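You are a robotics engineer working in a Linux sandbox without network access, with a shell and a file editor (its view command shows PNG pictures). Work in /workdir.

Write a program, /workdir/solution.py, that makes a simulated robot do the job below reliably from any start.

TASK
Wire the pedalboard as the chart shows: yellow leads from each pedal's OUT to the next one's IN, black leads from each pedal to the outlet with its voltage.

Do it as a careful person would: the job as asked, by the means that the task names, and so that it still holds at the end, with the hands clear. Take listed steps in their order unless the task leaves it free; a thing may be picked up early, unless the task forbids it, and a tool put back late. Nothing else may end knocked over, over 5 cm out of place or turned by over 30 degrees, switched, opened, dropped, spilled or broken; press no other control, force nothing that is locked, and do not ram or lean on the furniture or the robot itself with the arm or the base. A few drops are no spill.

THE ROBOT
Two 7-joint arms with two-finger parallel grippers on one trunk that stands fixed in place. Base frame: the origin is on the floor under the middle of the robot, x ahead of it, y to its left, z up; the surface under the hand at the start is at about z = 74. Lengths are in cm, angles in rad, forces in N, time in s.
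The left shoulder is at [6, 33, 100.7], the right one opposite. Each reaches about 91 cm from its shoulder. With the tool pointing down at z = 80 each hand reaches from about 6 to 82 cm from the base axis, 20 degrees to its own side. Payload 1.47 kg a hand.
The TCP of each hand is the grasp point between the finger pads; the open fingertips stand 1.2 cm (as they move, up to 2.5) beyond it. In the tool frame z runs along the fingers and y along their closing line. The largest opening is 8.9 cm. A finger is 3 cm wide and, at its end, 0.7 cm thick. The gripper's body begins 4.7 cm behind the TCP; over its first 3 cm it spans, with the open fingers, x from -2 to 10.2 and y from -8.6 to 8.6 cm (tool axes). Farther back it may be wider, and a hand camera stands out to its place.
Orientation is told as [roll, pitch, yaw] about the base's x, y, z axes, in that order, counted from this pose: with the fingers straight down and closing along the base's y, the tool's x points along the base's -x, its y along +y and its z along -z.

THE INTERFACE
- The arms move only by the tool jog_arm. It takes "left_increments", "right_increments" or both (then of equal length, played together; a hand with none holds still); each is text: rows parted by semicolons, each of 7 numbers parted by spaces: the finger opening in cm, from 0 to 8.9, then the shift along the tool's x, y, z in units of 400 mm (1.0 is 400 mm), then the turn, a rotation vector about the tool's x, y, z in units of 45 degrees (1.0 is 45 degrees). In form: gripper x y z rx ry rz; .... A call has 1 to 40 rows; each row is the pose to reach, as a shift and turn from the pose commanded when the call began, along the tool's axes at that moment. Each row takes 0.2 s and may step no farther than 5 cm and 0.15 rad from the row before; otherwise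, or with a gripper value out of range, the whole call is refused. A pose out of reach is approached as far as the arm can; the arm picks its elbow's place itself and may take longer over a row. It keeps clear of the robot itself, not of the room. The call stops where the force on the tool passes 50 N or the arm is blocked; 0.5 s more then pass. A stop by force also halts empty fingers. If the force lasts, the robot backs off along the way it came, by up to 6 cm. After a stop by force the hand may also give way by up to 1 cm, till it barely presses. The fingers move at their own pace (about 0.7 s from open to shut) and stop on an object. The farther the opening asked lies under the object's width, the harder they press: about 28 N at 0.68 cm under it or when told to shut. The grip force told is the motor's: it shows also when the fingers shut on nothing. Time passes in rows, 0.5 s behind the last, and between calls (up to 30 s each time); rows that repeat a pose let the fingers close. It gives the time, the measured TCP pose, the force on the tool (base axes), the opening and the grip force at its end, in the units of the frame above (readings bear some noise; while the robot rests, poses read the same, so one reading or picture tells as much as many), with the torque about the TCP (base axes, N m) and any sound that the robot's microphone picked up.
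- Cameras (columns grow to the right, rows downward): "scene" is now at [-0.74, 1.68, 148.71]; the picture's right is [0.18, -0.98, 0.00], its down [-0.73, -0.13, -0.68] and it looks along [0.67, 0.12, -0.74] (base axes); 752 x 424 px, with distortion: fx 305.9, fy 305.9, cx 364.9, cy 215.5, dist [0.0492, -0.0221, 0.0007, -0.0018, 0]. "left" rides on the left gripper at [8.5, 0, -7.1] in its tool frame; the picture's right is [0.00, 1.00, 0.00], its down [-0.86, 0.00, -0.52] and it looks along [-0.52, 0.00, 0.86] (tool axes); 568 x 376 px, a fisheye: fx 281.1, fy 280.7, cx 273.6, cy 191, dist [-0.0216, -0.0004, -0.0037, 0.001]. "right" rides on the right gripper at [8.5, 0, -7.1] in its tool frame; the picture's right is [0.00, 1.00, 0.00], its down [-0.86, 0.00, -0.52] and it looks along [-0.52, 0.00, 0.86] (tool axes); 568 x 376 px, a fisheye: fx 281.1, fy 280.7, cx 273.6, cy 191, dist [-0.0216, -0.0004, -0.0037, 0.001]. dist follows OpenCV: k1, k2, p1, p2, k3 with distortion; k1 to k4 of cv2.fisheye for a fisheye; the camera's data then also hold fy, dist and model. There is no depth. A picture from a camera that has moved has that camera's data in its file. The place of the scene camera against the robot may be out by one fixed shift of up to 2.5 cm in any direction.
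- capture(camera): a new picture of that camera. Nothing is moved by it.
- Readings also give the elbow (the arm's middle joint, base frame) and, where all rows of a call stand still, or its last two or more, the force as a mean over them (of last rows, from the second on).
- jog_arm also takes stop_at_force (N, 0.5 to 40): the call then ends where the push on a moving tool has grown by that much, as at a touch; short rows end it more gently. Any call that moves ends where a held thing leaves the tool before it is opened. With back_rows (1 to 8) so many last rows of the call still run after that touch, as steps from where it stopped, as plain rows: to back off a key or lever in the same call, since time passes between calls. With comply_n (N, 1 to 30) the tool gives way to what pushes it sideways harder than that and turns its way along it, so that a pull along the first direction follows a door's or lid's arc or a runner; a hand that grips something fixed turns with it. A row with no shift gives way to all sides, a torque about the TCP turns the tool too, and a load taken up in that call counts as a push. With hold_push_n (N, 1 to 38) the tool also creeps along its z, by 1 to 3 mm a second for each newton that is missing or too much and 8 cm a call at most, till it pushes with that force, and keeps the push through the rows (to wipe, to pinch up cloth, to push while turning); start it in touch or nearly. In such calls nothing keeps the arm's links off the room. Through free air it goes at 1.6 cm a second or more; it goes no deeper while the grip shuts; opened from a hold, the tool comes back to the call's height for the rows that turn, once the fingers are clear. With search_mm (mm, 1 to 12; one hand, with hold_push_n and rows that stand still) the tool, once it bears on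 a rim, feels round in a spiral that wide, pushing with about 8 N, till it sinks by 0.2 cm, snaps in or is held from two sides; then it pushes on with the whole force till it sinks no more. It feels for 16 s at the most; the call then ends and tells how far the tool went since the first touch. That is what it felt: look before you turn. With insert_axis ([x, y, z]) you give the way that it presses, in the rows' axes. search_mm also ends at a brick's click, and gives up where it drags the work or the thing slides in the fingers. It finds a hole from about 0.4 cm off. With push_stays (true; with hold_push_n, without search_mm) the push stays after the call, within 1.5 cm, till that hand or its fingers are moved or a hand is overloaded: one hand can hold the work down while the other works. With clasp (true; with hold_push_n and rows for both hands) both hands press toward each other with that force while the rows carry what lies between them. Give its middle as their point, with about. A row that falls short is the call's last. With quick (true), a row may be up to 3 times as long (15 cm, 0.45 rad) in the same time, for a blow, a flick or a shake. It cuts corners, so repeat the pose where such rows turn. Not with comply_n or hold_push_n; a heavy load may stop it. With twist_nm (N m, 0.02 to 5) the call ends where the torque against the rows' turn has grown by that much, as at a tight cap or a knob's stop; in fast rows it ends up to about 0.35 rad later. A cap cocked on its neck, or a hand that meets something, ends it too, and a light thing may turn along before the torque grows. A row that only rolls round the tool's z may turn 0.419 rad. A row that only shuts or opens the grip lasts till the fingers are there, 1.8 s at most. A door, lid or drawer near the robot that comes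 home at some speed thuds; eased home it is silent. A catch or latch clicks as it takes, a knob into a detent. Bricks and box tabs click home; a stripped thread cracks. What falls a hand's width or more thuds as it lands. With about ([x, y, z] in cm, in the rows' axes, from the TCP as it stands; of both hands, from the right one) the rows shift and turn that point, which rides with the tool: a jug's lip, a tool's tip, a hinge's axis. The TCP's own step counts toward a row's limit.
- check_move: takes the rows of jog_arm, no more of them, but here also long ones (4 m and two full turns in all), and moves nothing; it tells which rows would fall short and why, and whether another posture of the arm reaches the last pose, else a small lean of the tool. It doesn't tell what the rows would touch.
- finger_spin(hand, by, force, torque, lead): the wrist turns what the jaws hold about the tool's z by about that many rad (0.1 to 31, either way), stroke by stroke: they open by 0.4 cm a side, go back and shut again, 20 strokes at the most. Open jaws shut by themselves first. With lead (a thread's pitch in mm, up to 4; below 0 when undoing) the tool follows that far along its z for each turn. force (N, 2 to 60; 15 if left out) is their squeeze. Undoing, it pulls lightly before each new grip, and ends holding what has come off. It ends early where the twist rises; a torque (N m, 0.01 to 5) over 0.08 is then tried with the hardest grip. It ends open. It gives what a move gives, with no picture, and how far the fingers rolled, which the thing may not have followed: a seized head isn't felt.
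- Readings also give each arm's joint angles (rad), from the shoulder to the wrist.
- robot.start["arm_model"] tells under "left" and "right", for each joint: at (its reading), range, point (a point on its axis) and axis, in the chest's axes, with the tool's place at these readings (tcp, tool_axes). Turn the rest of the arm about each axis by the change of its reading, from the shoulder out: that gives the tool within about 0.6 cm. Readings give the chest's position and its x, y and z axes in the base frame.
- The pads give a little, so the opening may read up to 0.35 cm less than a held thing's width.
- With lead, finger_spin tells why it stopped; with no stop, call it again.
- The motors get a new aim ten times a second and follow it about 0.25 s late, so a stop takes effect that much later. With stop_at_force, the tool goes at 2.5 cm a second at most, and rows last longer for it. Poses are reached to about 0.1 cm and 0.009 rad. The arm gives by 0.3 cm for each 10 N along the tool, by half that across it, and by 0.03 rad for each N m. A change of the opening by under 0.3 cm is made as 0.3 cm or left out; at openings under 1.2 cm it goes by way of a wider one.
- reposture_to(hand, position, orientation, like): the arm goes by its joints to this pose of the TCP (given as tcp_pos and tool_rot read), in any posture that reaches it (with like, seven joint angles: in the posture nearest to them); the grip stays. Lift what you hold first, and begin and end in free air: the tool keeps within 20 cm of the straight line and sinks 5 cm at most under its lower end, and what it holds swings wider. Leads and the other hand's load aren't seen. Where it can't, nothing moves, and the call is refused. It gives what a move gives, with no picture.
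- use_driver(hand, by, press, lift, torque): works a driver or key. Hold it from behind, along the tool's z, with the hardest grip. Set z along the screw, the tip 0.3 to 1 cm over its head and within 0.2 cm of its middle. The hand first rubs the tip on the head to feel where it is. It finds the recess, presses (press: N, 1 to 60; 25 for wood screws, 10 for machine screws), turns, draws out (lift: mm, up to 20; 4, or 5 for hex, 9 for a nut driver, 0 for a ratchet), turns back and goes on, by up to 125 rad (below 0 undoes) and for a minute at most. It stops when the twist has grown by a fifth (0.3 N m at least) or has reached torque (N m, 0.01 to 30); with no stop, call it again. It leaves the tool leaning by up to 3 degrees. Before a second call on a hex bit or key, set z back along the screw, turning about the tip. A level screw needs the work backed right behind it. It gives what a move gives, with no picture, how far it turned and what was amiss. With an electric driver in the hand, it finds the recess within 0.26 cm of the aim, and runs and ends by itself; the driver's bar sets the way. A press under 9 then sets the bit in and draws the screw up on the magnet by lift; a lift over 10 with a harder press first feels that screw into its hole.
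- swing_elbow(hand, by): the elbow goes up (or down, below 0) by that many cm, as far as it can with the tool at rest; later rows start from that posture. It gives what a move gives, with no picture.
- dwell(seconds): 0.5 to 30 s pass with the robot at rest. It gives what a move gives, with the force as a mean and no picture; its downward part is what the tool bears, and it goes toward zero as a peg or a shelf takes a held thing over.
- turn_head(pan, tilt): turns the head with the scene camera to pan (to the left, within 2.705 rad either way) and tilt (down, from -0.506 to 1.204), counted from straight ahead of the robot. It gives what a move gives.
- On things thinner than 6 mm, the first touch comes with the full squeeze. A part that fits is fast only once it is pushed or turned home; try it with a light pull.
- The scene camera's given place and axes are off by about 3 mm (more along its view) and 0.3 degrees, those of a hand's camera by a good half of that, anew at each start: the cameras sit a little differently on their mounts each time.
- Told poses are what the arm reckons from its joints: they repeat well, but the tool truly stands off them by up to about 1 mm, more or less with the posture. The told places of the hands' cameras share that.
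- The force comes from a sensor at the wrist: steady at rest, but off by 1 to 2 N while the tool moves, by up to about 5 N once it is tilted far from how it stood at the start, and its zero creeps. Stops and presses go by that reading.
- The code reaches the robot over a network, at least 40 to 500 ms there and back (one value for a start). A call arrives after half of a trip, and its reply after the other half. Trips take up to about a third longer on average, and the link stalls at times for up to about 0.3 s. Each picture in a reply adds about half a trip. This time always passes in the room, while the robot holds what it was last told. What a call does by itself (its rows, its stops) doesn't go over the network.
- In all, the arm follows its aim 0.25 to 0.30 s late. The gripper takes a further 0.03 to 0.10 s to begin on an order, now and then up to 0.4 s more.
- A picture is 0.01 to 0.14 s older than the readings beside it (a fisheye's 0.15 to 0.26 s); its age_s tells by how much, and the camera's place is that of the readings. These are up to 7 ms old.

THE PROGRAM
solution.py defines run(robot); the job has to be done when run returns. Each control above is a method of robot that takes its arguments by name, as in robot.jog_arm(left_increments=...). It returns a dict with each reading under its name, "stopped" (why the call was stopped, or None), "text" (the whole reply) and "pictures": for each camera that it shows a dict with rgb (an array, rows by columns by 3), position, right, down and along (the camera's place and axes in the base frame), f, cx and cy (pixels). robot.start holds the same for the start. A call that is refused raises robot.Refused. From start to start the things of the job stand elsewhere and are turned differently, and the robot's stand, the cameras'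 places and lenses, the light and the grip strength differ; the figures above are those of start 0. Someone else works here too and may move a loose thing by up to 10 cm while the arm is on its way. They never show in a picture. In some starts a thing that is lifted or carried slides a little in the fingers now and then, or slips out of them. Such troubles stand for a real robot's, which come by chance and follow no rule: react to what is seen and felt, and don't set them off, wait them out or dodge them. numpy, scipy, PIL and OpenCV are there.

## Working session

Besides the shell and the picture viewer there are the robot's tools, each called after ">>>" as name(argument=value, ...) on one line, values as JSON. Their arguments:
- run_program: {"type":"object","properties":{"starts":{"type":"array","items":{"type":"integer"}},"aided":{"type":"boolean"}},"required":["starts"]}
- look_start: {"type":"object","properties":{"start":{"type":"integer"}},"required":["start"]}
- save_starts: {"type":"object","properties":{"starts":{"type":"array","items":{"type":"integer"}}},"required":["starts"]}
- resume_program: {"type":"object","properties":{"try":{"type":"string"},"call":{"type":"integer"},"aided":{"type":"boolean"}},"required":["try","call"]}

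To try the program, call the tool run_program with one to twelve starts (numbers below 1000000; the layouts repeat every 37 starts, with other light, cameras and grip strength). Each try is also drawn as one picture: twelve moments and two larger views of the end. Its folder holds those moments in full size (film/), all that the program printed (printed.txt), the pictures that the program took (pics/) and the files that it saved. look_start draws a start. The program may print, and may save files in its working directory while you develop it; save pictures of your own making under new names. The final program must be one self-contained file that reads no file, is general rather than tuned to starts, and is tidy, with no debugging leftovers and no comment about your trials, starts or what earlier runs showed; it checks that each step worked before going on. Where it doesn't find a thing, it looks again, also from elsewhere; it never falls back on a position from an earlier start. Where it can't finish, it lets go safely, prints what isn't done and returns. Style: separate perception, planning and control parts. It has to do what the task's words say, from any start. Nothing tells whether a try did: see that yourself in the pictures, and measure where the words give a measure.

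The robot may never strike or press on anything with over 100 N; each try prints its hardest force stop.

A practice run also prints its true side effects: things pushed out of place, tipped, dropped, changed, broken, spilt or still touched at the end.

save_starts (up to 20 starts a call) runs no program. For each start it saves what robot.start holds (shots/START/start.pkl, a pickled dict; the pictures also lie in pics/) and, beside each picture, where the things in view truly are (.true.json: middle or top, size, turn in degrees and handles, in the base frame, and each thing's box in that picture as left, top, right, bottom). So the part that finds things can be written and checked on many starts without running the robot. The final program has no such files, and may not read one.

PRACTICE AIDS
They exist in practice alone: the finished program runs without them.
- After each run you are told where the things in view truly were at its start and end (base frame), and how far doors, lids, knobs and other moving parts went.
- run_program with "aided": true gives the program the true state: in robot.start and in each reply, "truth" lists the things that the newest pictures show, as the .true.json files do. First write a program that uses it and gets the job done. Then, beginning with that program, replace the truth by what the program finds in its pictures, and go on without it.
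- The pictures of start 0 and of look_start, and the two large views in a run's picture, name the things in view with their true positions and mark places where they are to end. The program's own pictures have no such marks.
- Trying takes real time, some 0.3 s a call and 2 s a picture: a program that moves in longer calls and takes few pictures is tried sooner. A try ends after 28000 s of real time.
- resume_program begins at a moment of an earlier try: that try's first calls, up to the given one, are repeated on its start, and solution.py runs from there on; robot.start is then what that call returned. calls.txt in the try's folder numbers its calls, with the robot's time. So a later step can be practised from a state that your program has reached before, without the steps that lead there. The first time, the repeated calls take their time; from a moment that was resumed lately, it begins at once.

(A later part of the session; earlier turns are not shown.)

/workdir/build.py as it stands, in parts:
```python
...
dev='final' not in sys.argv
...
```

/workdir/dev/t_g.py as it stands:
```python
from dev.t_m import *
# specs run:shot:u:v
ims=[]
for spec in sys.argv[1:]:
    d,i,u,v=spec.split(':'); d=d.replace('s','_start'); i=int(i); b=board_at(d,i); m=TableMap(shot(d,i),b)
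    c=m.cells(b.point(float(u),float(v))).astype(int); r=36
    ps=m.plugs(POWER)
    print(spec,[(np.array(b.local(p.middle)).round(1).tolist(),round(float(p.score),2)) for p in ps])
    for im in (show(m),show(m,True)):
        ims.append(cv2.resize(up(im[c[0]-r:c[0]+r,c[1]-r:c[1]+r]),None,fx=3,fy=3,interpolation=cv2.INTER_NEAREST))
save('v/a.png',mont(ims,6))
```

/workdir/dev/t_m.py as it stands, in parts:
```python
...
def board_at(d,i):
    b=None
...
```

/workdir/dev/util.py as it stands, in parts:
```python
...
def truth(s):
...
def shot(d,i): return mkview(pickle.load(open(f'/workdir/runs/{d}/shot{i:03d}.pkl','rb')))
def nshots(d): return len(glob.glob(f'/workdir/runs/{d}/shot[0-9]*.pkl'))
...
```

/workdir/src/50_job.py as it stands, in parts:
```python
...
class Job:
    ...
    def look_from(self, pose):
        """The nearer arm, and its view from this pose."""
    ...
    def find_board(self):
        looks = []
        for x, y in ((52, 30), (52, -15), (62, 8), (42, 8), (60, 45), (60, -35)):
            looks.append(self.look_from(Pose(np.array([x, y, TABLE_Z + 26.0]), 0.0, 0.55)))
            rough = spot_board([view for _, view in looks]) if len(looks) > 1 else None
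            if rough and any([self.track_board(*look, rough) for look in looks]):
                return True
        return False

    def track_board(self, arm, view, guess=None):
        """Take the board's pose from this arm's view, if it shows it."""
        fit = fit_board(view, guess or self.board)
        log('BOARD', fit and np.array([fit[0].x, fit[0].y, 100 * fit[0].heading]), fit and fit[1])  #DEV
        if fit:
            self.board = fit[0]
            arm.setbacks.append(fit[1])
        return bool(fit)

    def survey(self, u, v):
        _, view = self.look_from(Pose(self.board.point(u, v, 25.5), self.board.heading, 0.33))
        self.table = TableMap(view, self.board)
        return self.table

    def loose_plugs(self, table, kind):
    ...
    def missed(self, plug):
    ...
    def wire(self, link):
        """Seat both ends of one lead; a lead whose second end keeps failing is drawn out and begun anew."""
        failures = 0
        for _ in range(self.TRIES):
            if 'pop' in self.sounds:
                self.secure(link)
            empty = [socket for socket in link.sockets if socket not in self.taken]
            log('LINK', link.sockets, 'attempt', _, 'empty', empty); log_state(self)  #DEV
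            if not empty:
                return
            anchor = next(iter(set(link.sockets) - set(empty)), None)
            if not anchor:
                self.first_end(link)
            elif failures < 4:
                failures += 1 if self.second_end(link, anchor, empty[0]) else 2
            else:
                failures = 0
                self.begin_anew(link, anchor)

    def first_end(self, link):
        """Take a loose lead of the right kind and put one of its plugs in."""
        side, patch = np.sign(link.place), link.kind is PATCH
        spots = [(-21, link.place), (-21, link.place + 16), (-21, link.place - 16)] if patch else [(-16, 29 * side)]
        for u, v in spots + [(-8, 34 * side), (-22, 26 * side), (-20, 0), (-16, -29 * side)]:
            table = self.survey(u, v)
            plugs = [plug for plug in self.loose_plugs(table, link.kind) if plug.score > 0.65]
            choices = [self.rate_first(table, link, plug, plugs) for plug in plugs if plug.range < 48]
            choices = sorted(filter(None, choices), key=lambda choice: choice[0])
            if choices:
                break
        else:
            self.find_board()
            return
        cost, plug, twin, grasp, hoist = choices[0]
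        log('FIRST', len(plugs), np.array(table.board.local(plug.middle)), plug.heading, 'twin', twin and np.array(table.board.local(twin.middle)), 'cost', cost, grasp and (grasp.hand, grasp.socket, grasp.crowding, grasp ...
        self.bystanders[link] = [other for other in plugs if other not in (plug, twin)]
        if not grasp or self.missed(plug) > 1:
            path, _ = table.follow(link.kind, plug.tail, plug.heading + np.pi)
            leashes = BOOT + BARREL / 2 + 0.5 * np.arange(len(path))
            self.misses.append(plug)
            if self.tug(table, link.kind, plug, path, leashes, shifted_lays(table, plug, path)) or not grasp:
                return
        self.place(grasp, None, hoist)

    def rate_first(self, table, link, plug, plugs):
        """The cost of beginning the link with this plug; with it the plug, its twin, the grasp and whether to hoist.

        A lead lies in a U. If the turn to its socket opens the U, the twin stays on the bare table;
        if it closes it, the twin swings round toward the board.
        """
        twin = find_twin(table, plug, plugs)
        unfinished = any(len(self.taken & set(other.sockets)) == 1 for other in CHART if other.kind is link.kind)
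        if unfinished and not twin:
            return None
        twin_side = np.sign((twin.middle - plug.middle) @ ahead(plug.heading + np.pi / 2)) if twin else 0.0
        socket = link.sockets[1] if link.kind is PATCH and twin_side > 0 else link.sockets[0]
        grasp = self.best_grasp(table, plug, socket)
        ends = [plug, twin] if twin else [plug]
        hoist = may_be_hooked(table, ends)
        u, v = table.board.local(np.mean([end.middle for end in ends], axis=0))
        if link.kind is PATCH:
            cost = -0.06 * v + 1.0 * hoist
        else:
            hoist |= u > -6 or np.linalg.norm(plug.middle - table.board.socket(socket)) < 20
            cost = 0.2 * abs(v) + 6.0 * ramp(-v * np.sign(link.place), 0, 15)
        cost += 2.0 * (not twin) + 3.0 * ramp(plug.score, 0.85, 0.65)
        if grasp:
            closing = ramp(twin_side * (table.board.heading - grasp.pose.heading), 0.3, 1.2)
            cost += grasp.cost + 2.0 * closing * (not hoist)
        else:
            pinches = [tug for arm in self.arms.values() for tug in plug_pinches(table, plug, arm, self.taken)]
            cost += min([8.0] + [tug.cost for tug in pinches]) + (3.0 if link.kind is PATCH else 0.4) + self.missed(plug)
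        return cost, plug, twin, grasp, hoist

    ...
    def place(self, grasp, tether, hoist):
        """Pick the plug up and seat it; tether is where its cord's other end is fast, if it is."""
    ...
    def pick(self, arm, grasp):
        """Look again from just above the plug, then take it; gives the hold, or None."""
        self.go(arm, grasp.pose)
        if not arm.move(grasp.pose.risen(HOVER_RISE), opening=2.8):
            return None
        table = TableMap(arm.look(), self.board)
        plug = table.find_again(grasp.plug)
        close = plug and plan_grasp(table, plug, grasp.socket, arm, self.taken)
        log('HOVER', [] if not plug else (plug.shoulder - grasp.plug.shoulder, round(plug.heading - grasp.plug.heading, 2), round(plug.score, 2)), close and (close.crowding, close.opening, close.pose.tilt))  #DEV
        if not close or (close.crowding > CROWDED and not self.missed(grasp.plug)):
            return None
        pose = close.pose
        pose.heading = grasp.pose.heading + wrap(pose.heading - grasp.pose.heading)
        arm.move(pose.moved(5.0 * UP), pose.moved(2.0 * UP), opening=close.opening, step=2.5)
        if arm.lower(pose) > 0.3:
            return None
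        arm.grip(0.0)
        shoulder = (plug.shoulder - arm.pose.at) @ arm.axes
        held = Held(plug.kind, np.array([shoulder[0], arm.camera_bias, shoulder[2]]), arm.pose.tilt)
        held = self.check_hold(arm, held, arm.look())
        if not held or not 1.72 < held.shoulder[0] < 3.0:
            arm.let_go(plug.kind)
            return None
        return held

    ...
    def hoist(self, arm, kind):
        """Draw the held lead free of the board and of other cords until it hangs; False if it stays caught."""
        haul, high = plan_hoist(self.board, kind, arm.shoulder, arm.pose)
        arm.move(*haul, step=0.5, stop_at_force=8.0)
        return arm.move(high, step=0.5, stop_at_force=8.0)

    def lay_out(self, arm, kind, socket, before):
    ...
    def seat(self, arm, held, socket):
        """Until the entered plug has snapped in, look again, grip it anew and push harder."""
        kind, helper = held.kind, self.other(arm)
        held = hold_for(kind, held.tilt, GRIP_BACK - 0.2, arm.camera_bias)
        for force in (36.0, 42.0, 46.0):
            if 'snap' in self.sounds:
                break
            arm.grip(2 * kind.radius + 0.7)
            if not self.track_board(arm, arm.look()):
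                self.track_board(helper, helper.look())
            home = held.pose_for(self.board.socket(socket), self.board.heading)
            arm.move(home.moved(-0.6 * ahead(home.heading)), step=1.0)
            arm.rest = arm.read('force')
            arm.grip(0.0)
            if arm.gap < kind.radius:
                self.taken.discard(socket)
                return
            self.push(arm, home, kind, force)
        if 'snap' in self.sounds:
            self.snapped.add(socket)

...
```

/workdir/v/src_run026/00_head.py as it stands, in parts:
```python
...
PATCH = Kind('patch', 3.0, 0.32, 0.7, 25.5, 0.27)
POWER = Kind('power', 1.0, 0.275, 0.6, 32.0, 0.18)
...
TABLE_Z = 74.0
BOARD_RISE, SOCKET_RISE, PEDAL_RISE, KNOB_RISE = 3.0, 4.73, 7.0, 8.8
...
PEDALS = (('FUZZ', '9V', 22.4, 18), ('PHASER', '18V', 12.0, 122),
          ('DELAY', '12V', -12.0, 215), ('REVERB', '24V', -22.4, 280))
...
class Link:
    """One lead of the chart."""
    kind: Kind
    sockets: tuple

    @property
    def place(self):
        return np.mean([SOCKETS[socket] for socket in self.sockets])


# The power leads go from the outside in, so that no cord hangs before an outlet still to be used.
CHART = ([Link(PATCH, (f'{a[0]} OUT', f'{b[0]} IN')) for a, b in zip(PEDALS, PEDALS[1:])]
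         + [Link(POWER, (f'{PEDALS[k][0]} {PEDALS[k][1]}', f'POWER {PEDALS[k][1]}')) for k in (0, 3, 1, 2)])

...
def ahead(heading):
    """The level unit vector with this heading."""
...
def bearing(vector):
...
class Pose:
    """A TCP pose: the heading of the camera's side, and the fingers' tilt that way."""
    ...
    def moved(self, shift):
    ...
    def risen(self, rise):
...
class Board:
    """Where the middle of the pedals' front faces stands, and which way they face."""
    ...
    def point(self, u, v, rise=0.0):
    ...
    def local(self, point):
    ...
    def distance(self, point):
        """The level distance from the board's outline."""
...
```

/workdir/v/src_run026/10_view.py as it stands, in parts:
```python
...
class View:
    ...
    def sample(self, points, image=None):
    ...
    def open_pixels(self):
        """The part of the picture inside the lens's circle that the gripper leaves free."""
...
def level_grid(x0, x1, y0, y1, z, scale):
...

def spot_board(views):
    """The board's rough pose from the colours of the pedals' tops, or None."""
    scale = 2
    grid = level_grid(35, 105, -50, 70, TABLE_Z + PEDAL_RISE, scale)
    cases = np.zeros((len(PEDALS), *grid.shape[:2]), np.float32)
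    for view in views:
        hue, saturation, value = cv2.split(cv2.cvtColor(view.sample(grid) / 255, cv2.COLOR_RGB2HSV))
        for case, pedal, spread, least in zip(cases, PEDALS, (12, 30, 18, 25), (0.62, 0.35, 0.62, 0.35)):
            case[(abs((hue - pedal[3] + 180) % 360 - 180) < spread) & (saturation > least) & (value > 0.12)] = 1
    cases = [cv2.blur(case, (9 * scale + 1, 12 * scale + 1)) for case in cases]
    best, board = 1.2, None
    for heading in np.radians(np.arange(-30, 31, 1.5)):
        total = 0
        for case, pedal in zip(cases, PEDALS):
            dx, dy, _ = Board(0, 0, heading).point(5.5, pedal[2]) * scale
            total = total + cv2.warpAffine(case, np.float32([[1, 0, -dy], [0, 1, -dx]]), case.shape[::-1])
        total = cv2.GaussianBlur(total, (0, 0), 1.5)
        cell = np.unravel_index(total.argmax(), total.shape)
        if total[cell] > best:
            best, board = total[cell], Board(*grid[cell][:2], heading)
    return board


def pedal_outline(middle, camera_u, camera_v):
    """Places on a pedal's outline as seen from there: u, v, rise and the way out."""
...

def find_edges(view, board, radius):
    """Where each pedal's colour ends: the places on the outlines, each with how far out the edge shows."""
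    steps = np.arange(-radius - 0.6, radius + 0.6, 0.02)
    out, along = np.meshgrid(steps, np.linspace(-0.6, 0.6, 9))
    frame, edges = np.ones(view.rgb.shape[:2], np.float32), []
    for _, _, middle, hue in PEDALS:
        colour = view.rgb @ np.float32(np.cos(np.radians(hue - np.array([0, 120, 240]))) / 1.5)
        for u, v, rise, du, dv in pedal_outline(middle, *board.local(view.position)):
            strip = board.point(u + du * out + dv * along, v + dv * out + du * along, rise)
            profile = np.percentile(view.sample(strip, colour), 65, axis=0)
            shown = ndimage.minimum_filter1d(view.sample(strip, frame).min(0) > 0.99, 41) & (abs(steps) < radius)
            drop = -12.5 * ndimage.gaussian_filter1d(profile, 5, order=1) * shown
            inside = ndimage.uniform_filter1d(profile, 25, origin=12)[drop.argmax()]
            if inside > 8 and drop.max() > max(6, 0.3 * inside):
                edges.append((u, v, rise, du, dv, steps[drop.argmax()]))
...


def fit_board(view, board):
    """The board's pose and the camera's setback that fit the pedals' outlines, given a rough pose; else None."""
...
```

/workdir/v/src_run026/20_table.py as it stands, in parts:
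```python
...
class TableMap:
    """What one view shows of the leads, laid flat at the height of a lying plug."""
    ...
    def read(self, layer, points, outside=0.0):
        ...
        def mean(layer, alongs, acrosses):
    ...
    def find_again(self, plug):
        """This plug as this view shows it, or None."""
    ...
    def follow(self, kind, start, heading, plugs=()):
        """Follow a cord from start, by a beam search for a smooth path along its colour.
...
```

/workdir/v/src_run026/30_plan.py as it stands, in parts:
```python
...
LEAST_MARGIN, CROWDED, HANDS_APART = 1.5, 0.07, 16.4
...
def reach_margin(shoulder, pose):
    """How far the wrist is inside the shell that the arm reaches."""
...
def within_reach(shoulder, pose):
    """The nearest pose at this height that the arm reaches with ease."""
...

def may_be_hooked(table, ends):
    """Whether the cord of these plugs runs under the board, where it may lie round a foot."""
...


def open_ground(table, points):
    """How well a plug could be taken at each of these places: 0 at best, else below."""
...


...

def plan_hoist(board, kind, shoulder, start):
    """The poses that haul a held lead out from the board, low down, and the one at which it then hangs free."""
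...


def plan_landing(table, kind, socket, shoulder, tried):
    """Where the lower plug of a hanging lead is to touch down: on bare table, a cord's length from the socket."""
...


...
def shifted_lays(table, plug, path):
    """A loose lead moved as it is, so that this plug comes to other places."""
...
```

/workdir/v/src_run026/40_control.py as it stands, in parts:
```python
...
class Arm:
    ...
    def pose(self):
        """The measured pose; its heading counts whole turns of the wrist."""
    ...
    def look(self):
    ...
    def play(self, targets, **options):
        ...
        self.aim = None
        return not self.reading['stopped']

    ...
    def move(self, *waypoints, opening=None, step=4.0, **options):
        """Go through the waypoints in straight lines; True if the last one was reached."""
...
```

View /workdir/v/a.png

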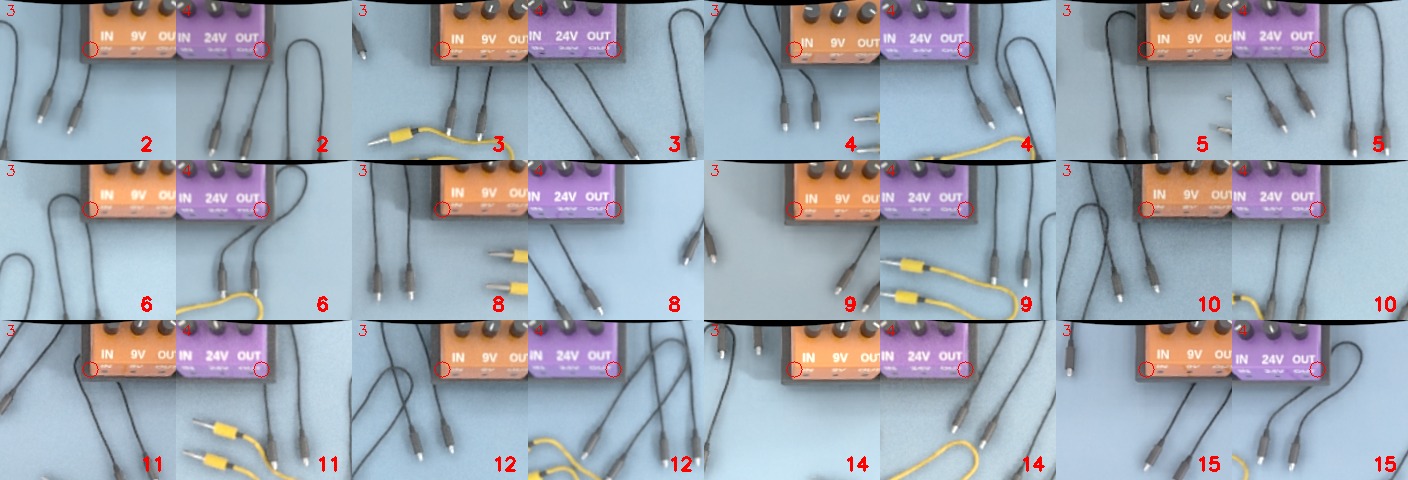

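```bash
cd /workdir && python - <<'E'
import re
p='src/10_view.py'; s=open(p).read()
s=s.replace('''def spot_board(views):
    """The board's rough pose from the colours of the pedals' tops, or None."""
    scale = 2
    grid = level_grid(35, 105, -50, 70, TABLE_Z + PEDAL_RISE, scale)
    cases = np.zeros((len(PEDALS), *grid.shape[:2]), np.float32)
    for view in views:
        hue, saturation, value = cv2.split(cv2.cvtColor(view.sample(grid) / 255, cv2.COLOR_RGB2HSV))
        for case, pedal, spread, least in zip(cases, PEDALS, (12, 30, 18, 25), (0.62, 0.35, 0.62, 0.35)):
            case[(abs((hue - pedal[3] + 180) % 360 - 180) < spread) & (saturation > least) & (value > 0.12)] = 1
    cases = [cv2.blur(case, (9 * scale + 1, 12 * scale + 1)) for case in cases]
''','''def case_colours(rgb):
    """For each pedal, where this image has the colour of its case."""
    hue, saturation, value = cv2.split(cv2.cvtColor(rgb / 255, cv2.COLOR_RGB2HSV))
    return [(abs((hue - pedal[3] + 180) % 360 - 180) < spread) & (saturation > least) & (value > 0.12)
            for pedal, spread, least in zip(PEDALS, (12, 30, 18, 25), (0.62, 0.35, 0.62, 0.35))]


def spot_board(views):
    """The board's rough pose from the colours of the pedals' tops, or None."""
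    scale = 2
    grid = level_grid(30, 105, -50, 70, TABLE_Z + PEDAL_RISE, scale)
    cases = np.any([case_colours(view.sample(grid)) for view in views], axis=0).astype(np.float32)
    cases = [cv2.blur(case, (9 * scale + 1, 12 * scale + 1)) for case in cases]
''')
s=s.replace('''def find_edges(view, board, radius):''','''def contradicts(view, board):
    """Whether this view shows the pedals reaching beyond one of their sides, or not reaching up to it."""
    free, out, votes = view.open_pixels(), np.array([[-1.0], [-2.0], [1.0], [2.0]]), {}
    for k, pedal in enumerate(PEDALS):
        u, v, rise, du, dv = np.transpose(pedal_outline(pedal[2], *board.local(view.position)))
        points = board.point(u + du * out, v + dv * out, rise)
        wrong = case_colours(view.sample(points))[k] != (out < 0)
        for row, column in np.argwhere(view.sample(points, free) > 0.99):
            votes.setdefault((du[column], dv[column], row // 2), []).append(wrong[row, column])
    log('  VOTES', {k: (len(w), round(float(np.mean(w)), 2)) for k, w in votes.items()}) if 0 else 0  #DEV
    return any(len(side) >= 6 and np.mean(side) > (0.4 if outside else 0.8) for (_, _, outside), side in votes.items())


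def find_edges(view, board, radius):''')
open(p,'w').write(s)
E
cat > dev/t_con.py <<'E'
from dev.t_m import *
import dev.util as U
log=U.log=lambda *a:0
def votes(view,board):
    free, out, votes = view.open_pixels(), np.array([[-1.0], [-2.0], [1.0], [2.0]]), {}
    for k, pedal in enumerate(PEDALS):
        u, v, rise, du, dv = np.transpose(pedal_outline(pedal[2], *board.local(view.position)))
        points = board.point(u + du * out, v + dv * out, rise)
        wrong = case_colours(view.sample(points))[k] != (out < 0)
        for row, column in np.argwhere(view.sample(points, free) > 0.99):
            votes.setdefault((du[column], dv[column], row // 2), []).append(wrong[row, column])
    return [max([np.mean(w) for k,w in votes.items() if k[2]==o and len(w)>=6],default=-1) for o in (0,1)]
rng=np.random.default_rng(0)
for d in sys.argv[1:]:
    n=min(nshots(d),95); res=[]
    for i in range(2,n):
        if d=='026_start48' and 33<=i<47: continue
        v=shot(d,i); b=board_at(d,i); h=v.position[2]-74
        a=rng.uniform(0,6.28); r=rng.uniform(2,10)
        g=Board(b.x+r*np.cos(a),b.y+r*np.sin(a),b.heading+rng.uniform(-.05,.05))
        f=fit_board(v,g); bad=f and np.linalg.norm(f[0].point(0,b.local(v.position)[1])-b.point(0,b.local(v.position)[1]))>0.5
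        res.append((i,h,*votes(v,b),*votes(v,g),bool(f),bool(bad),*(votes(v,f[0]) if f else (0,0))))
    R=np.array(res,float); hi=R[:,1]>17.8
    print(d,'true: max bare/stray',R[hi,2:4].max(0),R[~hi,2:4].max(0),'alarms',R[(R[:,2]>.8)|(R[:,3]>.4)][:,:4].tolist())
    print('   shifted missed',R[hi&~((R[:,4]>.8)|(R[:,5]>.4))][:,[0,1,4,5,6,7]].round(2).tolist())
    print('   wrong fits',R[(R[:,7]>0)&hi][:,[0,1,8,9]].round(2).tolist())
E
python -m dev.t_con 026_start48 026_start42 026_start49 026_start51 024_start1 024_start7 024_start24 024_start26
```

```text
026_start48 true: max bare/stray [1.   0.35] [1. 0.] alarms [[2.0, 35.0, 0.9, 0.0], [11.0, 17.439999999999998, 1.0, 0.0], [15.0, 18.53, 0.9333333333333333, 0.0], [16.0, 11.780000000000001, 0.8571428571428571, -1.0], [31.0, 35.010000000000005, 1.0, 0.0], [47.0, 36.510000000000005, 1.0, 0.35], [53.0, 34.980000000000004, 0.84, 0.0], [78.0, 26.540000000000006, 0.95, 0.0]]
   shifted missed [[5.0, 18.47, -1.0, -1.0, 0.0, 0.0], [6.0, 34.98, 0.7, 0.2, 0.0, 0.0], [17.0, 19.55, 0.4, 0.3, 1.0, 1.0], [18.0, 34.98, -1.0, -1.0, 0.0, 0.0], [21.0, 18.52, 0.5, 0.0, 0.0, 0.0], [47.0, 36.51, 0.76, 0.08, 0.0, 0.0], [65.0, 35.02, 0.67, 0.09, 0.0, 0.0]]
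   wrong fits [[10.0, 35.01, 0.5, 0.0], [14.0, 35.04, 1.0, 0.0], [17.0, 19.55, 0.22, 0.26], [22.0, 34.96, 0.59, 0.0], [23.0, 18.53, 1.0, 0.0], [26.0, 35.03, 1.0, 0.4], [29.0, 18.55, 1.0, 0.42], [31.0, 35.01, 1.0, 0.02], [61.0, 34.97, 1.0, 0.25], [79.0, 26.45, 1.0, 0.52], [80.0, 35.1, 0.95, 0.0]]
026_start42 true: max bare/stray [1. 0.] [1. 0.] alarms [[15.0, 18.510000000000005, 0.8571428571428571, 0.0], [16.0, 11.89, 1.0, 0.0], [53.0, 17.36, 0.8333333333333334, 0.0], [64.0, 34.97, 0.84, 0.0], [66.0, 34.94, 0.84, 0.0], [91.0, 26.64, 1.0, 0.0]]
   shifted missed [[9.0, 18.57, 0.71, 0.1, 0.0, 0.0], [15.0, 18.51, 0.74, 0.1, 0.0, 0.0], [19.0, 35.04, 0.56, 0.35, 0.0, 0.0], [28.0, 35.02, 0.5, 0.25, 1.0, 0.0], [30.0, 34.97, -1.0, 0.31, 0.0, 0.0], [36.0, 34.94, -1.0, 0.22, 0.0, 0.0], [39.0, 35.01, 0.73, 0.0, 1.0, 1.0], [40.0, 35.06, 0.74, 0.0, 0.0, 0.0], [42.0, 35.01, -1.0, 0.12, 0.0, 0.0], [70.0, 34.99, 0.53, 0.37, 1.0, 0.0], [74.0, 35.03, -1.0, 0.36, 0.0, 0.0], [89.0, 18.43, -1.0, 0.0, 0.0, 0.0]]
   wrong fits [[17.0, 19.68, 1.0, 0.25], [21.0, 34.95, 1.0, 0.0], [39.0, 35.01, 0.29, 0.0], [81.0, 18.62, 1.0, 0.0], [85.0, 18.49, 1.0, 0.0], [91.0, 26.64, 1.0, 0.38], [92.0, 26.58, 1.0, 0.35], [94.0, 34.99, 0.57, 0.5]]
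026_start49 true: max bare/stray [1. 0.] [1. 0.] alarms [[19.0, 17.400000000000006, 1.0, 0.0], [36.0, 35.040000000000006, 1.0, 0.0], [43.0, 18.53, 0.8125, 0.0], [54.0, 35.019999999999996, 0.8888888888888888, 0.0], [59.0, 35.06, 0.9, 0.0], [65.0, 35.010000000000005, 0.875, 0.0], [74.0, 26.430000000000007, 0.95, 0.0], [75.0, 26.489999999999995, 1.0, 0.0], [77.0, 34.980000000000004, 0.875, 0.0]]
   shifted missed [[17.0, 18.38, 0.26, 0.33, 1.0, 0.0], [21.0, 18.39, 0.67, 0.2, 0.0, 0.0], [23.0, 18.47, 0.77, 0.36, 0.0, 0.0], [31.0, 18.61, 0.45, 0.25, 1.0, 0.0], [43.0, 18.53, -1.0, 0.0, 0.0, 0.0], [61.0, 34.99, -1.0, -1.0, 0.0, 0.0], [67.0, 35.01, -1.0, -1.0, 0.0, 0.0], [72.0, 18.59, -1.0, 0.05, 0.0, 0.0]]
   wrong fits [[25.0, 19.62, 1.0, 0.0], [40.0, 34.93, 1.0, 0.0], [65.0, 35.01, 1.0, 0.0], [73.0, 26.54, 0.62, 0.5], [74.0, 26.43, 1.0, 0.42], [76.0, 35.01, 1.0, 0.17]]
026_start51 true: max bare/stray [1. 0.] [1. 0.] alarms [[7.0, 17.400000000000006, 0.8333333333333334, 0.0], [19.0, 17.42, 0.8333333333333334, -1.0], [22.0, 17.430000000000007, 1.0, 0.0], [27.0, 18.67, 1.0, 0.0], [28.0, 11.870000000000005, 0.9, 0.0], [32.0, 18.39, 1.0, 0.0], [34.0, 18.58, 1.0, 0.0]]
   shifted missed [[5.0, 18.46, -1.0, -1.0, 0.0, 0.0], [6.0, 35.02, -1.0, -1.0, 0.0, 0.0], [9.0, 18.5, 0.07, 0.25, 1.0, 0.0], [13.0, 18.39, -1.0, 0.1, 0.0, 0.0], [18.0, 34.99, 0.75, 0.38, 1.0, 0.0], [21.0, 34.99, -1.0, -1.0, 0.0, 0.0], [31.0, 35.06, -1.0, -1.0, 0.0, 0.0], [35.0, 35.01, 0.53, 0.0, 1.0, 0.0], [37.0, 34.98, -1.0, 0.21, 0.0, 0.0], [43.0, 34.98, 0.67, 0.23, 0.0, 0.0], [45.0, 35.06, -1.0, 0.22, 0.0, 0.0], [51.0, 18.39, 0.4, 0.2, 0.0, 0.0], [55.0, 18.42, -1.0, 0.17, 0.0, 0.0], [59.0, 18.51, -1.0, 0.07, 0.0, 0.0], [67.0, 18.6, -1.0, 0.29, 0.0, 0.0], [71.0, 35.05, 0.0, 0.34, 0.0, 0.0], [75.0, 35.04, -1.0, -1.0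, 0.0, 0.0], [76.0, 35.02, 0.24, 0.22, 0.0, 0.0], [81.0, 34.98, 0.38, 0.32, 1.0, 0.0], [86.0, 34.99, -1.0, -1.0, 0.0, 0.0]]
   wrong fits [[14.0, 35.0, 1.0, 0.14], [24.0, 36.54, 1.0, 0.4], [26.0, 35.02, 0.29, 0.0], [29.0, 36.51, 1.0, 0.55], [69.0, 35.06, 0.46, 0.0], [72.0, 19.5, 1.0, 0.47], [74.0, 34.99, 0.81, 0.52], [77.0, 18.57, 1.0, 0.0], [79.0, 34.93, 0.83, 0.6], [85.0, 35.04, 1.0, 0.55], [91.0, 34.97, 1.0, 0.0]]
024_start1 true: max bare/stray [0.64 0.  ] [0.08 0.  ] alarms []
   shifted missed []
   wrong fits []
024_start7 true: max bare/stray [0.5 0. ] [0.12 0.  ] alarms []
   shifted missed []
   wrong fits []
024_start24 true: max bare/stray [0.68 0.  ] [0.16 0.  ] alarms []
   shifted missed [[5.0, 35.08, -1.0, -1.0, 0.0, 0.0]]
   wrong fits []
024_start26 true: max bare/stray [0.44 0.  ] [0.44 0.  ] alarms []
   shifted missed []
   wrong fits []
```

```bash
cd /workdir && python - <<'E'
def sub(p,a,b):
    s=open(p).read(); assert s.count(a)==1,(p,a,s.count(a)); open(p,'w').write(s.replace(a,b))
p='src/10_view.py'; s=open(p).read()
i,j=s.index('def contradicts'),s.index('def find_edges')
s=s[:i]+'''def shows_moved(view, board):
    """Whether this view shows the pedals' colours beyond one side of where the board's pose has them."""
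    free, out, sides = view.open_pixels(), np.array([[1.0], [2.0]]), {}
    for k, pedal in enumerate(PEDALS):
        u, v, rise, du, dv = np.transpose(pedal_outline(pedal[2], *board.local(view.position)))
        points = board.point(u + du * out, v + dv * out, rise)
        stray = case_colours(view.sample(points))[k]
        for row, column in np.argwhere(view.sample(points, free) > 0.99):
            sides.setdefault((du[column], dv[column]), []).append(stray[row, column])
    return any(len(side) >= 6 and np.mean(side) > 0.2 for side in sides.values())


'''+s[j:]
open(p,'w').write(s)

sub('src/00_head.py','''# The power leads go from the outside in, so that no cord hangs before an outlet still to be used.
CHART = ([Link(PATCH, (f'{a[0]} OUT', f'{b[0]} IN')) for a, b in zip(PEDALS, PEDALS[1:])]
''','''# Both kinds go from the outside in, so that no cord hangs before a socket or over a plug still to be used.
CHART = ([Link(PATCH, (f'{PEDALS[k][0]} OUT', f'{PEDALS[k + 1][0]} IN')) for k in (0, 2, 1)]
''')

p='src/30_plan.py'; s=open(p).read()
i,j=s.index('def may_be_hooked'),s.index('def open_ground')
s=s[:i]+'''def runs_under_board(table, ends):
    """Whether the cord of these plugs runs under the board, where it may lie round a foot."""
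    paths = [table.follow(end.kind, end.tail, end.heading + np.pi)[0] for end in ends]
    paths = [path[:int(2 * ends[0].kind.cord / len(ends))] for path in paths]
    lost = [path[-1] + 3.0 * ahead(bearing(path[-1] - path[-4])) for path in paths if 4 < len(path) < 28]
    return table.board.distance(np.vstack(paths + lost)).min() < 1.0


'''+s[j:]
i,j=s.index('def plan_hoist'),s.index('def plan_landing')
s=s[:i]+'''def plan_lift(board, kind, shoulder, start):
    """The poses that take a held lead out from the board and up over the table until it hangs free."""
    u, v = board.local(start.at)
    up = start.risen(10.0)
    high = replace(start, at=board.point(-18, np.clip(v, -28, 28), kind.cord + 8))
    return [up, within_reach(shoulder, up.moved(-max(u + 17, 0) * ahead(board.heading))), within_reach(shoulder, high)]


def plan_haul(board, kind, shoulder, start):
    """The poses that lower a lead caught under the board, and draw it out flat by its whole length."""
    v = board.local(start.at)[1]
    hauls = [Pose(board.point(0, v, 15.0) - (kind.cord + 3) * ahead(board.heading + np.sign(v) * swing),
                  board.heading, start.tilt) for swing in np.arange(0, 1.2, 0.1)]
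    far = next((pose for pose in hauls if reach_margin(shoulder, pose) > 4 and np.hypot(*pose.at[:2]) > 28), hauls[-1])
    return [start.risen(min(start.at[2] - TABLE_Z, 15.0)), within_reach(shoulder, far)]


'''+s[j:]
open(p,'w').write(s)

p='src/50_job.py'
sub(p,'''        haul, high = plan_hoist(self.board, kind, arm.shoulder, arm.pose)
        arm.move(*haul, step=0.5, stop_at_force=8.0)
        return arm.move(high, step=0.5, stop_at_force=8.0)
''','''        arm.move(*plan_lift(self.board, kind, arm.shoulder, arm.pose), step=0.5, stop_at_force=4.0)
        if not arm.stopped:
            return True
        log('HAUL')  #DEV
        arm.move(*plan_haul(self.board, kind, arm.shoulder, arm.pose), step=0.5, stop_at_force=8.0)
        arm.move(plan_lift(self.board, kind, arm.shoulder, arm.pose)[-1], step=0.5, stop_at_force=8.0)
        return not arm.stopped
''')
sub(p,'''        """Draw the held lead free of the board and of other cords until it hangs; False if it stays caught."""''',
'''        """Lift the held lead until it hangs free, hauling it out if it catches; False if it stays caught."""''')
sub(p,'''any([self.track_board(*look, rough) for look in looks])''','''any([self.track_board(*look, guess=rough, within=3.0) for look in looks])''')
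sub(p,'''    def track_board(self, arm, view, guess=None):
        """Take the board's pose from this arm's view, if it shows it."""
        fit = fit_board(view, guess or self.board)
        log('BOARD', fit and np.array([fit[0].x, fit[0].y, 100 * fit[0].heading]), fit and fit[1])  #DEV
        if fit:
            self.board = fit[0]
            arm.setbacks.append(fit[1])
        return bool(fit)

    def survey(self, u, v):
        _, view = self.look_from(Pose(self.board.point(u, v, 25.5), self.board.heading, 0.33))
        self.table = TableMap(view, self.board)
        return self.table
''','''    def track_board(self, arm, view, guess=None, within=1.3):
        """Take the board's pose from this arm's view, if it shows it this near to where it was thought to be."""
        guess = guess or self.board
        fit, v = fit_board(view, guess), guess.local(view.position)[1]
        if not fit or np.linalg.norm(fit[0].point(0, v) - guess.point(0, v)) > within:
            log('BOARD None', fit)  #DEV
            return False
        log('BOARD', np.array([fit[0].x, fit[0].y, 100 * fit[0].heading]), fit[1])  #DEV
        self.board = fit[0]
        arm.setbacks.append(fit[1])
        return True

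    def survey(self, u, v):
        """A map of the table from above this place; a board that shows to have been moved is found anew."""
        _, view = self.look_from(Pose(self.board.point(u, v, 25.5), self.board.heading, 0.33))
        if shows_moved(view, self.board):
            log('MOVED')  #DEV
            self.find_board()
        self.table = TableMap(view, self.board)
        return self.table
''')
sub(p,'''            if not self.track_board(arm, arm.look()):
                self.track_board(helper, helper.look())''','''            if not self.track_board(arm, arm.look(), within=3.0):
                self.track_board(helper, helper.look(), within=3.0)''')
sub(p,'''        failures = 0
        for _ in range(self.TRIES):''','''        failures = searches = 0
        for _ in range(self.TRIES):''')
sub(p,'''            if not empty:
                return
''','''            if not empty or searches == 2:
                return
''')
sub(p,'''                self.first_end(link)
''','''                searches += not self.first_end(link)
''')
sub(p,'''        """Take a loose lead of the right kind and put one of its plugs in."""''','''        """Work toward seating one plug of a loose lead of the right kind; False if none is to be seen."""''')
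sub(p,'''if patch else [(-16, 29 * side)]''','''if patch else [(-13, 30 * side)]''')
sub(p,'''        for u, v in spots + [(-8, 34 * side), (-22, 26 * side), (-20, 0), (-16, -29 * side)]:''',
'''        for u, v in spots + [(-4, 35 * side), (-22, 26 * side), (-20, 0), (-13, -30 * side), (-4, -35 * side)]:''')
sub(p,'''            self.find_board()
            return
        cost, plug''','''            self.find_board()
            return False
        cost, plug''')
sub(p,'''shifted_lays(table, plug, path)) or not grasp:
                return
        self.place(grasp, None, hoist)
''','''shifted_lays(table, plug, path)) or not grasp:
                return True
        self.place(grasp, None, hoist)
        return True
''')
sub(p,'''        hoist = may_be_hooked(table, ends)
        u, v = table.board.local(np.mean([end.middle for end in ends], axis=0))
        if link.kind is PATCH:
            cost = -0.06 * v + 1.0 * hoist
''','''        hoist = runs_under_board(table, ends)
        us, vs = table.board.local(np.array([end.middle for end in ends]))
        u, v = us.mean(), vs.mean()
        if link.kind is PATCH:
            from_loop = np.hypot(np.maximum(-15 - us, 0), vs - link.place).min()
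            cost = 0.12 * min(from_loop, 10) - 0.05 * v * np.sign(link.place) + 1.0 * hoist
''')
sub(p,'''        A lead lies in a U. If the turn''','''        Leads that the finished loop would cover go first, and so do the inner ones of the power leads.
        A lead lies in a U. If the turn''')
sub(p,'''        table = TableMap(arm.look(), self.board)
        plug = table.find_again(grasp.plug)
''','''        table = TableMap(arm.look(), self.board)
        plug = None if shows_moved(table.view, self.board) else table.find_again(grasp.plug)
''')
sub('src/40_control.py','''    @property
    def camera_bias(self):''','''    @property
    def stopped(self):
        return bool(self.reading.get('stopped'))

    @property
    def camera_bias(self):''')
sub('src/40_control.py','''        return not self.reading['stopped']''','''        return not self.stopped''')
E
cat > dev/t_con.py <<'E'
from dev.t_m import *
for d in sys.argv[1:]:
    n=min(nshots(d),95)
    print(d,[i for i in range(2,n) if shows_moved(shot(d,i),board_at(d,i))])
E
python -m dev.t_con $(ls runs | grep -E "^02[0-6]_")
```

```text
020_start13 []
021_start13 []
022_start0 []
022_start24 []
022_start26 []
022_start7 []
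023_start1 []
023_start24 []
023_start26 []
023_start7 []
024_start1 []
024_start24 []
024_start26 []
024_start7 []
025_start10 []
025_start11 []
025_start12 []
025_start14 []
025_start15 []
025_start2 []
025_start3 []
025_start4 []
025_start5 []
025_start6 []
025_start8 []
025_start9 []
026_start42 []
026_start48 [33, 34, 35, 36, 37, 38, 39, 40, 41, 43, 44, 46, 47]
026_start49 []
026_start51 []
```

```bash
cd /workdir && python - <<'E'
def sub(p,a,b):
    s=open(p).read(); assert s.count(a)==1,(p,a,s.count(a)); open(p,'w').write(s.replace(a,b))
p='src/50_job.py'
sub(p,'''        plug = None if shows_moved(table.view, self.board) else table.find_again(grasp.plug)
''','''        plug = table.find_again(grasp.plug)
''')
sub(p,'''        if not close or (close.crowding > CROWDED and not self.missed(grasp.plug)):
            return None
''','''        if not close:
            return None
        if not self.missed(grasp.plug) and (close.crowding > CROWDED or shows_moved(table.view, self.board)):
            return None
''')
E
python -m dev.t_first 026_start42 026_start51 026_start48 026_start49 | grep -v "V "; cat > dev/t_lift.py <<'E'
from dev.util import *
for bx in (50,62,72):
  for v,u in ((24,-8),(42,-22),(31,4),(-25,-8),(-40,-15)):
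    b=Board(bx,10,0.0); sh=np.array([6,33*np.sign(v),100.7]); st=Pose(b.point(u,v,2.6),3.0,0.1)
    ps=plan_lift(b,POWER,sh,st); hs=plan_haul(b,POWER,sh,ps[-1].risen(27)); l2=plan_lift(b,POWER,sh,hs[-1])[-1]
    print(bx,(u,v),[(np.array(b.local(p.at)).round().tolist(),round(p.at[2]-74),round(reach_margin(sh,p))) for p in ps+hs+[l2]])
E
python -m dev.t_lift; python build.py; mkdir -p v/src_run027 && cp src/*.py v/src_run027/
```

```text
026_start42
   2 FUZZ OUT   (-15,30) l h1.8 x0.00 -0.1 | (-19,30) l h1.8 x0.00 1.9 | (-8,13) l h1.3 x0.00 2.0 | (-21,-16) l h0.9 x0.05 5.7
  10 PHASER OUT (-18,-17) r h0.9 x0.00 1.5 | (-21,-15) l h0.9 x0.00 2.9 | (-5,13) - notwin 14.2
  19 DELAY OUT  (-5,13) - notwin 14.9
026_start51
   2 FUZZ OUT   (-13,20) l h1.2 x0.00 -0.5 | (-16,21) l h1.2 x0.00 1.5 | (-13,-15) l h2.1 x0.05 3.2 | (-9,-2) l h1.6 x0.00 3.5
  10 PHASER OUT (-14,-15) r h2.1 x0.00 1.4 | (-10,-1) l h1.6 x0.00 2.4 | (-17,-17) l h2.1 x0.00 3.4 | (-6,-1) - 11.1
  18 DELAY OUT  (-10,-2) r h1.5 x0.27 8.0 | (-6,-1) - 12.1
026_start48
   2 FUZZ OUT   (-15,30) l h1.0 x0.00 -0.1 | (-18,32) l h1.0 x0.00 1.5 | (-14,-10) l h1.0 x0.04 2.4 | (-17,-8) l h1.0 x0.02 4.0
  10 PHASER OUT (-14,-10) l h1.1 x0.00 1.2 | (-6,-22) r h1.2 x0.04 2.5 | (-17,-8) l h1.0 x0.00 2.9 | (-10,-21) l h1.2 x0.00 3.7
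  18 DELAY OUT  (-9,-21) r h1.2 x0.00 1.8 | (-6,-22) - 10.4
026_start49
   2 FUZZ OUT   (-17,28) l h1.2 x0.00 -0.1 | (-8,6) l h1.0 x0.00 1.2 | (-21,29) l h1.2 x0.00 2.0 | (-11,8) l h1.0 x0.00 2.4
  10 PHASER OUT (-8,6) l h1.0 x0.00 1.3 | (-11,9) l h1.0 x0.00 2.5 | (-12,-16) l h2.0 x0.00 5.3 | (-8,-15) - 7.0
  18 DELAY OUT  (-12,-16) r h2.0 x0.00 1.5 | (-8,-15) - 3.6
50 (-8, 24) [([-8.0, 24.0], 10, 20), ([-17.0, 24.0], 10, 12), ([-18.0, 24.0], 40, 21), ([-18.0, 24.0], 15, 13), ([-22.0, -3.0], 15, 16), ([-18.0, -3.0], 40, 18)]
50 (-22, 42) [([-22.0, 42.0], 10, 13), ([-22.0, 42.0], 10, 13), ([-18.0, 28.0], 40, 21), ([-18.0, 28.0], 15, 13), ([-24.0, 3.0], 15, 11), ([-18.0, 3.0], 40, 21)]
50 (4, 31) [([4.0, 31.0], 10, 21), ([-17.0, 31.0], 10, 12), ([-18.0, 28.0], 40, 21), ([-18.0, 28.0], 15, 13), ([-24.0, 3.0], 15, 11), ([-18.0, 3.0], 40, 21)]
50 (-8, -25) [([-8.0, -25.0], 10, 24), ([-17.0, -25.0], 10, 16), ([-18.0, -25.0], 40, 19), ([-18.0, -25.0], 15, 17), ([-22.0, 2.0], 15, 21), ([-18.0, 2.0], 40, 7)]
50 (-15, -40) [([-15.0, -40.0], 10, 13), ([-17.0, -40.0], 10, 12), ([-18.0, -28.0], 40, 19), ([-18.0, -28.0], 15, 16), ([-22.0, -1.0], 15, 24), ([-18.0, -1.0], 40, 9)]
62 (-8, 24) [([-8.0, 24.0], 10, 21), ([-17.0, 24.0], 10, 23), ([-18.0, 24.0], 40, 14), ([-18.0, 24.0], 15, 24), ([-35.0, 24.0], 15, 4), ([-18.0, 24.0], 40, 18)]
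62 (-22, 42) [([-22.0, 42.0], 10, 22), ([-22.0, 42.0], 10, 22), ([-18.0, 28.0], 40, 14), ([-18.0, 28.0], 15, 24), ([-35.0, 28.0], 15, 5), ([-18.0, 28.0], 40, 18)]
62 (4, 31) [([4.0, 31.0], 10, 9), ([-17.0, 31.0], 10, 24), ([-18.0, 28.0], 40, 14), ([-18.0, 28.0], 15, 24), ([-35.0, 28.0], 15, 5), ([-18.0, 28.0], 40, 18)]
62 (-8, -25) [([-8.0, -25.0], 10, 18), ([-17.0, -25.0], 10, 26), ([-18.0, -25.0], 40, 12), ([-18.0, -25.0], 15, 26), ([-35.0, -25.0], 15, 10), ([-18.0, -25.0], 40, 16)]
62 (-15, -40) [([-15.0, -40.0], 10, 25), ([-17.0, -40.0], 10, 23), ([-18.0, -28.0], 40, 13), ([-18.0, -28.0], 15, 26), ([-35.0, -28.0], 15, 8), ([-18.0, -28.0], 40, 16)]
72 (-8, 24) [([-8.0, 24.0], 10, 11), ([-17.0, 24.0], 10, 20), ([-18.0, 24.0], 40, 7), ([-18.0, 24.0], 15, 20), ([-35.0, 24.0], 15, 12), ([-18.0, 24.0], 40, 12)]
72 (-22, 42) [([-22.0, 42.0], 10, 22), ([-22.0, 42.0], 10, 22), ([-18.0, 28.0], 40, 7), ([-18.0, 28.0], 15, 20), ([-35.0, 28.0], 15, 13), ([-18.0, 28.0], 40, 12)]
72 (4, 31) [([4.0, 31.0], 10, -1), ([-17.0, 31.0], 10, 20), ([-18.0, 28.0], 40, 7), ([-18.0, 28.0], 15, 20), ([-35.0, 28.0], 15, 13), ([-18.0, 28.0], 40, 12)]
72 (-8, -25) [([-8.0, -25.0], 10, 9), ([-17.0, -25.0], 10, 17), ([-18.0, -25.0], 40, 5), ([-18.0, -25.0], 15, 17), ([-35.0, -25.0], 15, 17), ([-18.0, -25.0], 40, 9)]
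72 (-15, -40) [([-15.0, -40.0], 10, 18), ([-17.0, -40.0], 10, 20), ([-18.0, -28.0], 40, 6), ([-18.0, -28.0], 15, 18), ([-35.0, -28.0], 15, 16), ([-18.0, -28.0], 40, 10)]
```

```bash
cd /workdir && cat > dev/t_lay.py <<'E'
from dev.util import *
th=truth(5)
for t in th: print({k:v for k,v in t.items() if k!='box'})
E
python -m dev.t_lay | cut -c1-220; grep -n "def " dev/t_g.py dev/t_reg.py
```

```text
{'name': 'patch lead', 'centre': [48.2, 24.6, 74.3], 'corners': [[45.1, 30.4, 74.7], [47.8, 19.6, 74.2], [50.8, 20.3, 74.2], [49.1, 31.1, 74.7]], 'top_z': 74.7}
{'name': 'patch plug', 'centre': [44.6, 33.5, 74.7], 'size': [1.4, 1.4, 6.6], 'yaw': -9.0, 'tilt': 90, 'foot_top_z': [74.0, 75.4]}
{'name': 'patch plug', 'centre': [48.5, 34.2, 74.7], 'size': [1.4, 1.4, 6.6], 'yaw': -26.0, 'tilt': 90, 'foot_top_z': [74.0, 75.4]}
{'name': 'patch lead', 'centre': [55.2, 7.9, 74.3], 'corners': [[52.7, 3.5, 74.2], [55.6, 2.8, 74.2], [58.8, 13.3, 74.7], [54.9, 14.4, 74.7]], 'top_z': 74.7}
{'name': 'patch plug', 'centre': [55.7, 17.4, 74.7], 'size': [1.4, 1.4, 6.6], 'yaw': -35.0, 'tilt': 90, 'foot_top_z': [74.0, 75.4]}
{'name': 'patch plug', 'centre': [59.6, 16.3, 74.7], 'size': [1.4, 1.4, 6.6], 'yaw': -52.0, 'tilt': 90, 'foot_top_z': [74.0, 75.4]}
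{'name': 'patch lead', 'centre': [39.9, -20.5, 74.3], 'corners': [[36.1, -23.7, 74.2], [38.6, -25.4, 74.2], [45.1, -16.5, 74.7], [41.9, -14.2, 74.7]], 'top_z': 74.7}
{'name': 'patch plug', 'centre': [43.7, -11.7, 74.7], 'size': [1.4, 1.4, 6.6], 'yaw': -54.0, 'tilt': 90, 'foot_top_z': [74.0, 75.4]}
{'name': 'patch plug', 'centre': [46.9, -14.0, 74.7], 'size': [1.4, 1.4, 6.6], 'yaw': -71.0, 'tilt': 90, 'foot_top_z': [74.0, 75.4]}
{'name': 'power lead', 'centre': [74.3, 44.4, 74.3], 'corners': [[66.4, 46.1, 74.6], [66.5, 42.1, 74.6], [80.9, 43.3, 74.2], [80.8, 46.3, 74.2]], 'top_z': 74.6}
{'name': 'power plug', 'centre': [64.5, 42.1, 74.6], 'size': [1.2, 1.2, 4.6], 'yaw': 74.0, 'tilt': 90, 'foot_top_z': [74.0, 75.2]}
{'name': 'power plug', 'centre': [64.3, 46.1, 74.6], 'size': [1.2, 1.2, 4.6], 'yaw': -24.0, 'tilt': 90, 'foot_top_z': [74.0, 75.2]}
{'name': 'power lead', 'centre': [64.4, 31.5, 74.3], 'corners': [[56.4, 32.6, 74.6], [56.8, 28.7, 74.6], [71.0, 31.0, 74.2], [70.7, 34.0, 74.2]], 'top_z': 74.6}
{'name': 'power plug', 'centre': [54.8, 28.4, 74.6], 'size': [1.2, 1.2, 4.6], 'yaw': 79.0, 'tilt': 90, 'foot_top_z': [74.0, 75.2]}
{'name': 'power plug', 'centre': [54.3, 32.4, 74.6], 'size': [1.2, 1.2, 4.6], 'yaw': -19.0, 'tilt': 90, 'foot_top_z': [74.0, 75.2]}
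{'name': 'power lead', 'centre': [67.5, -16.3, 74.3], 'corners': [[59.7, -18.3, 74.6], [61.6, -21.9, 74.6], [73.9, -14.2, 74.2], [72.4, -11.6, 74.2]], 'top_z': 74.6}
```

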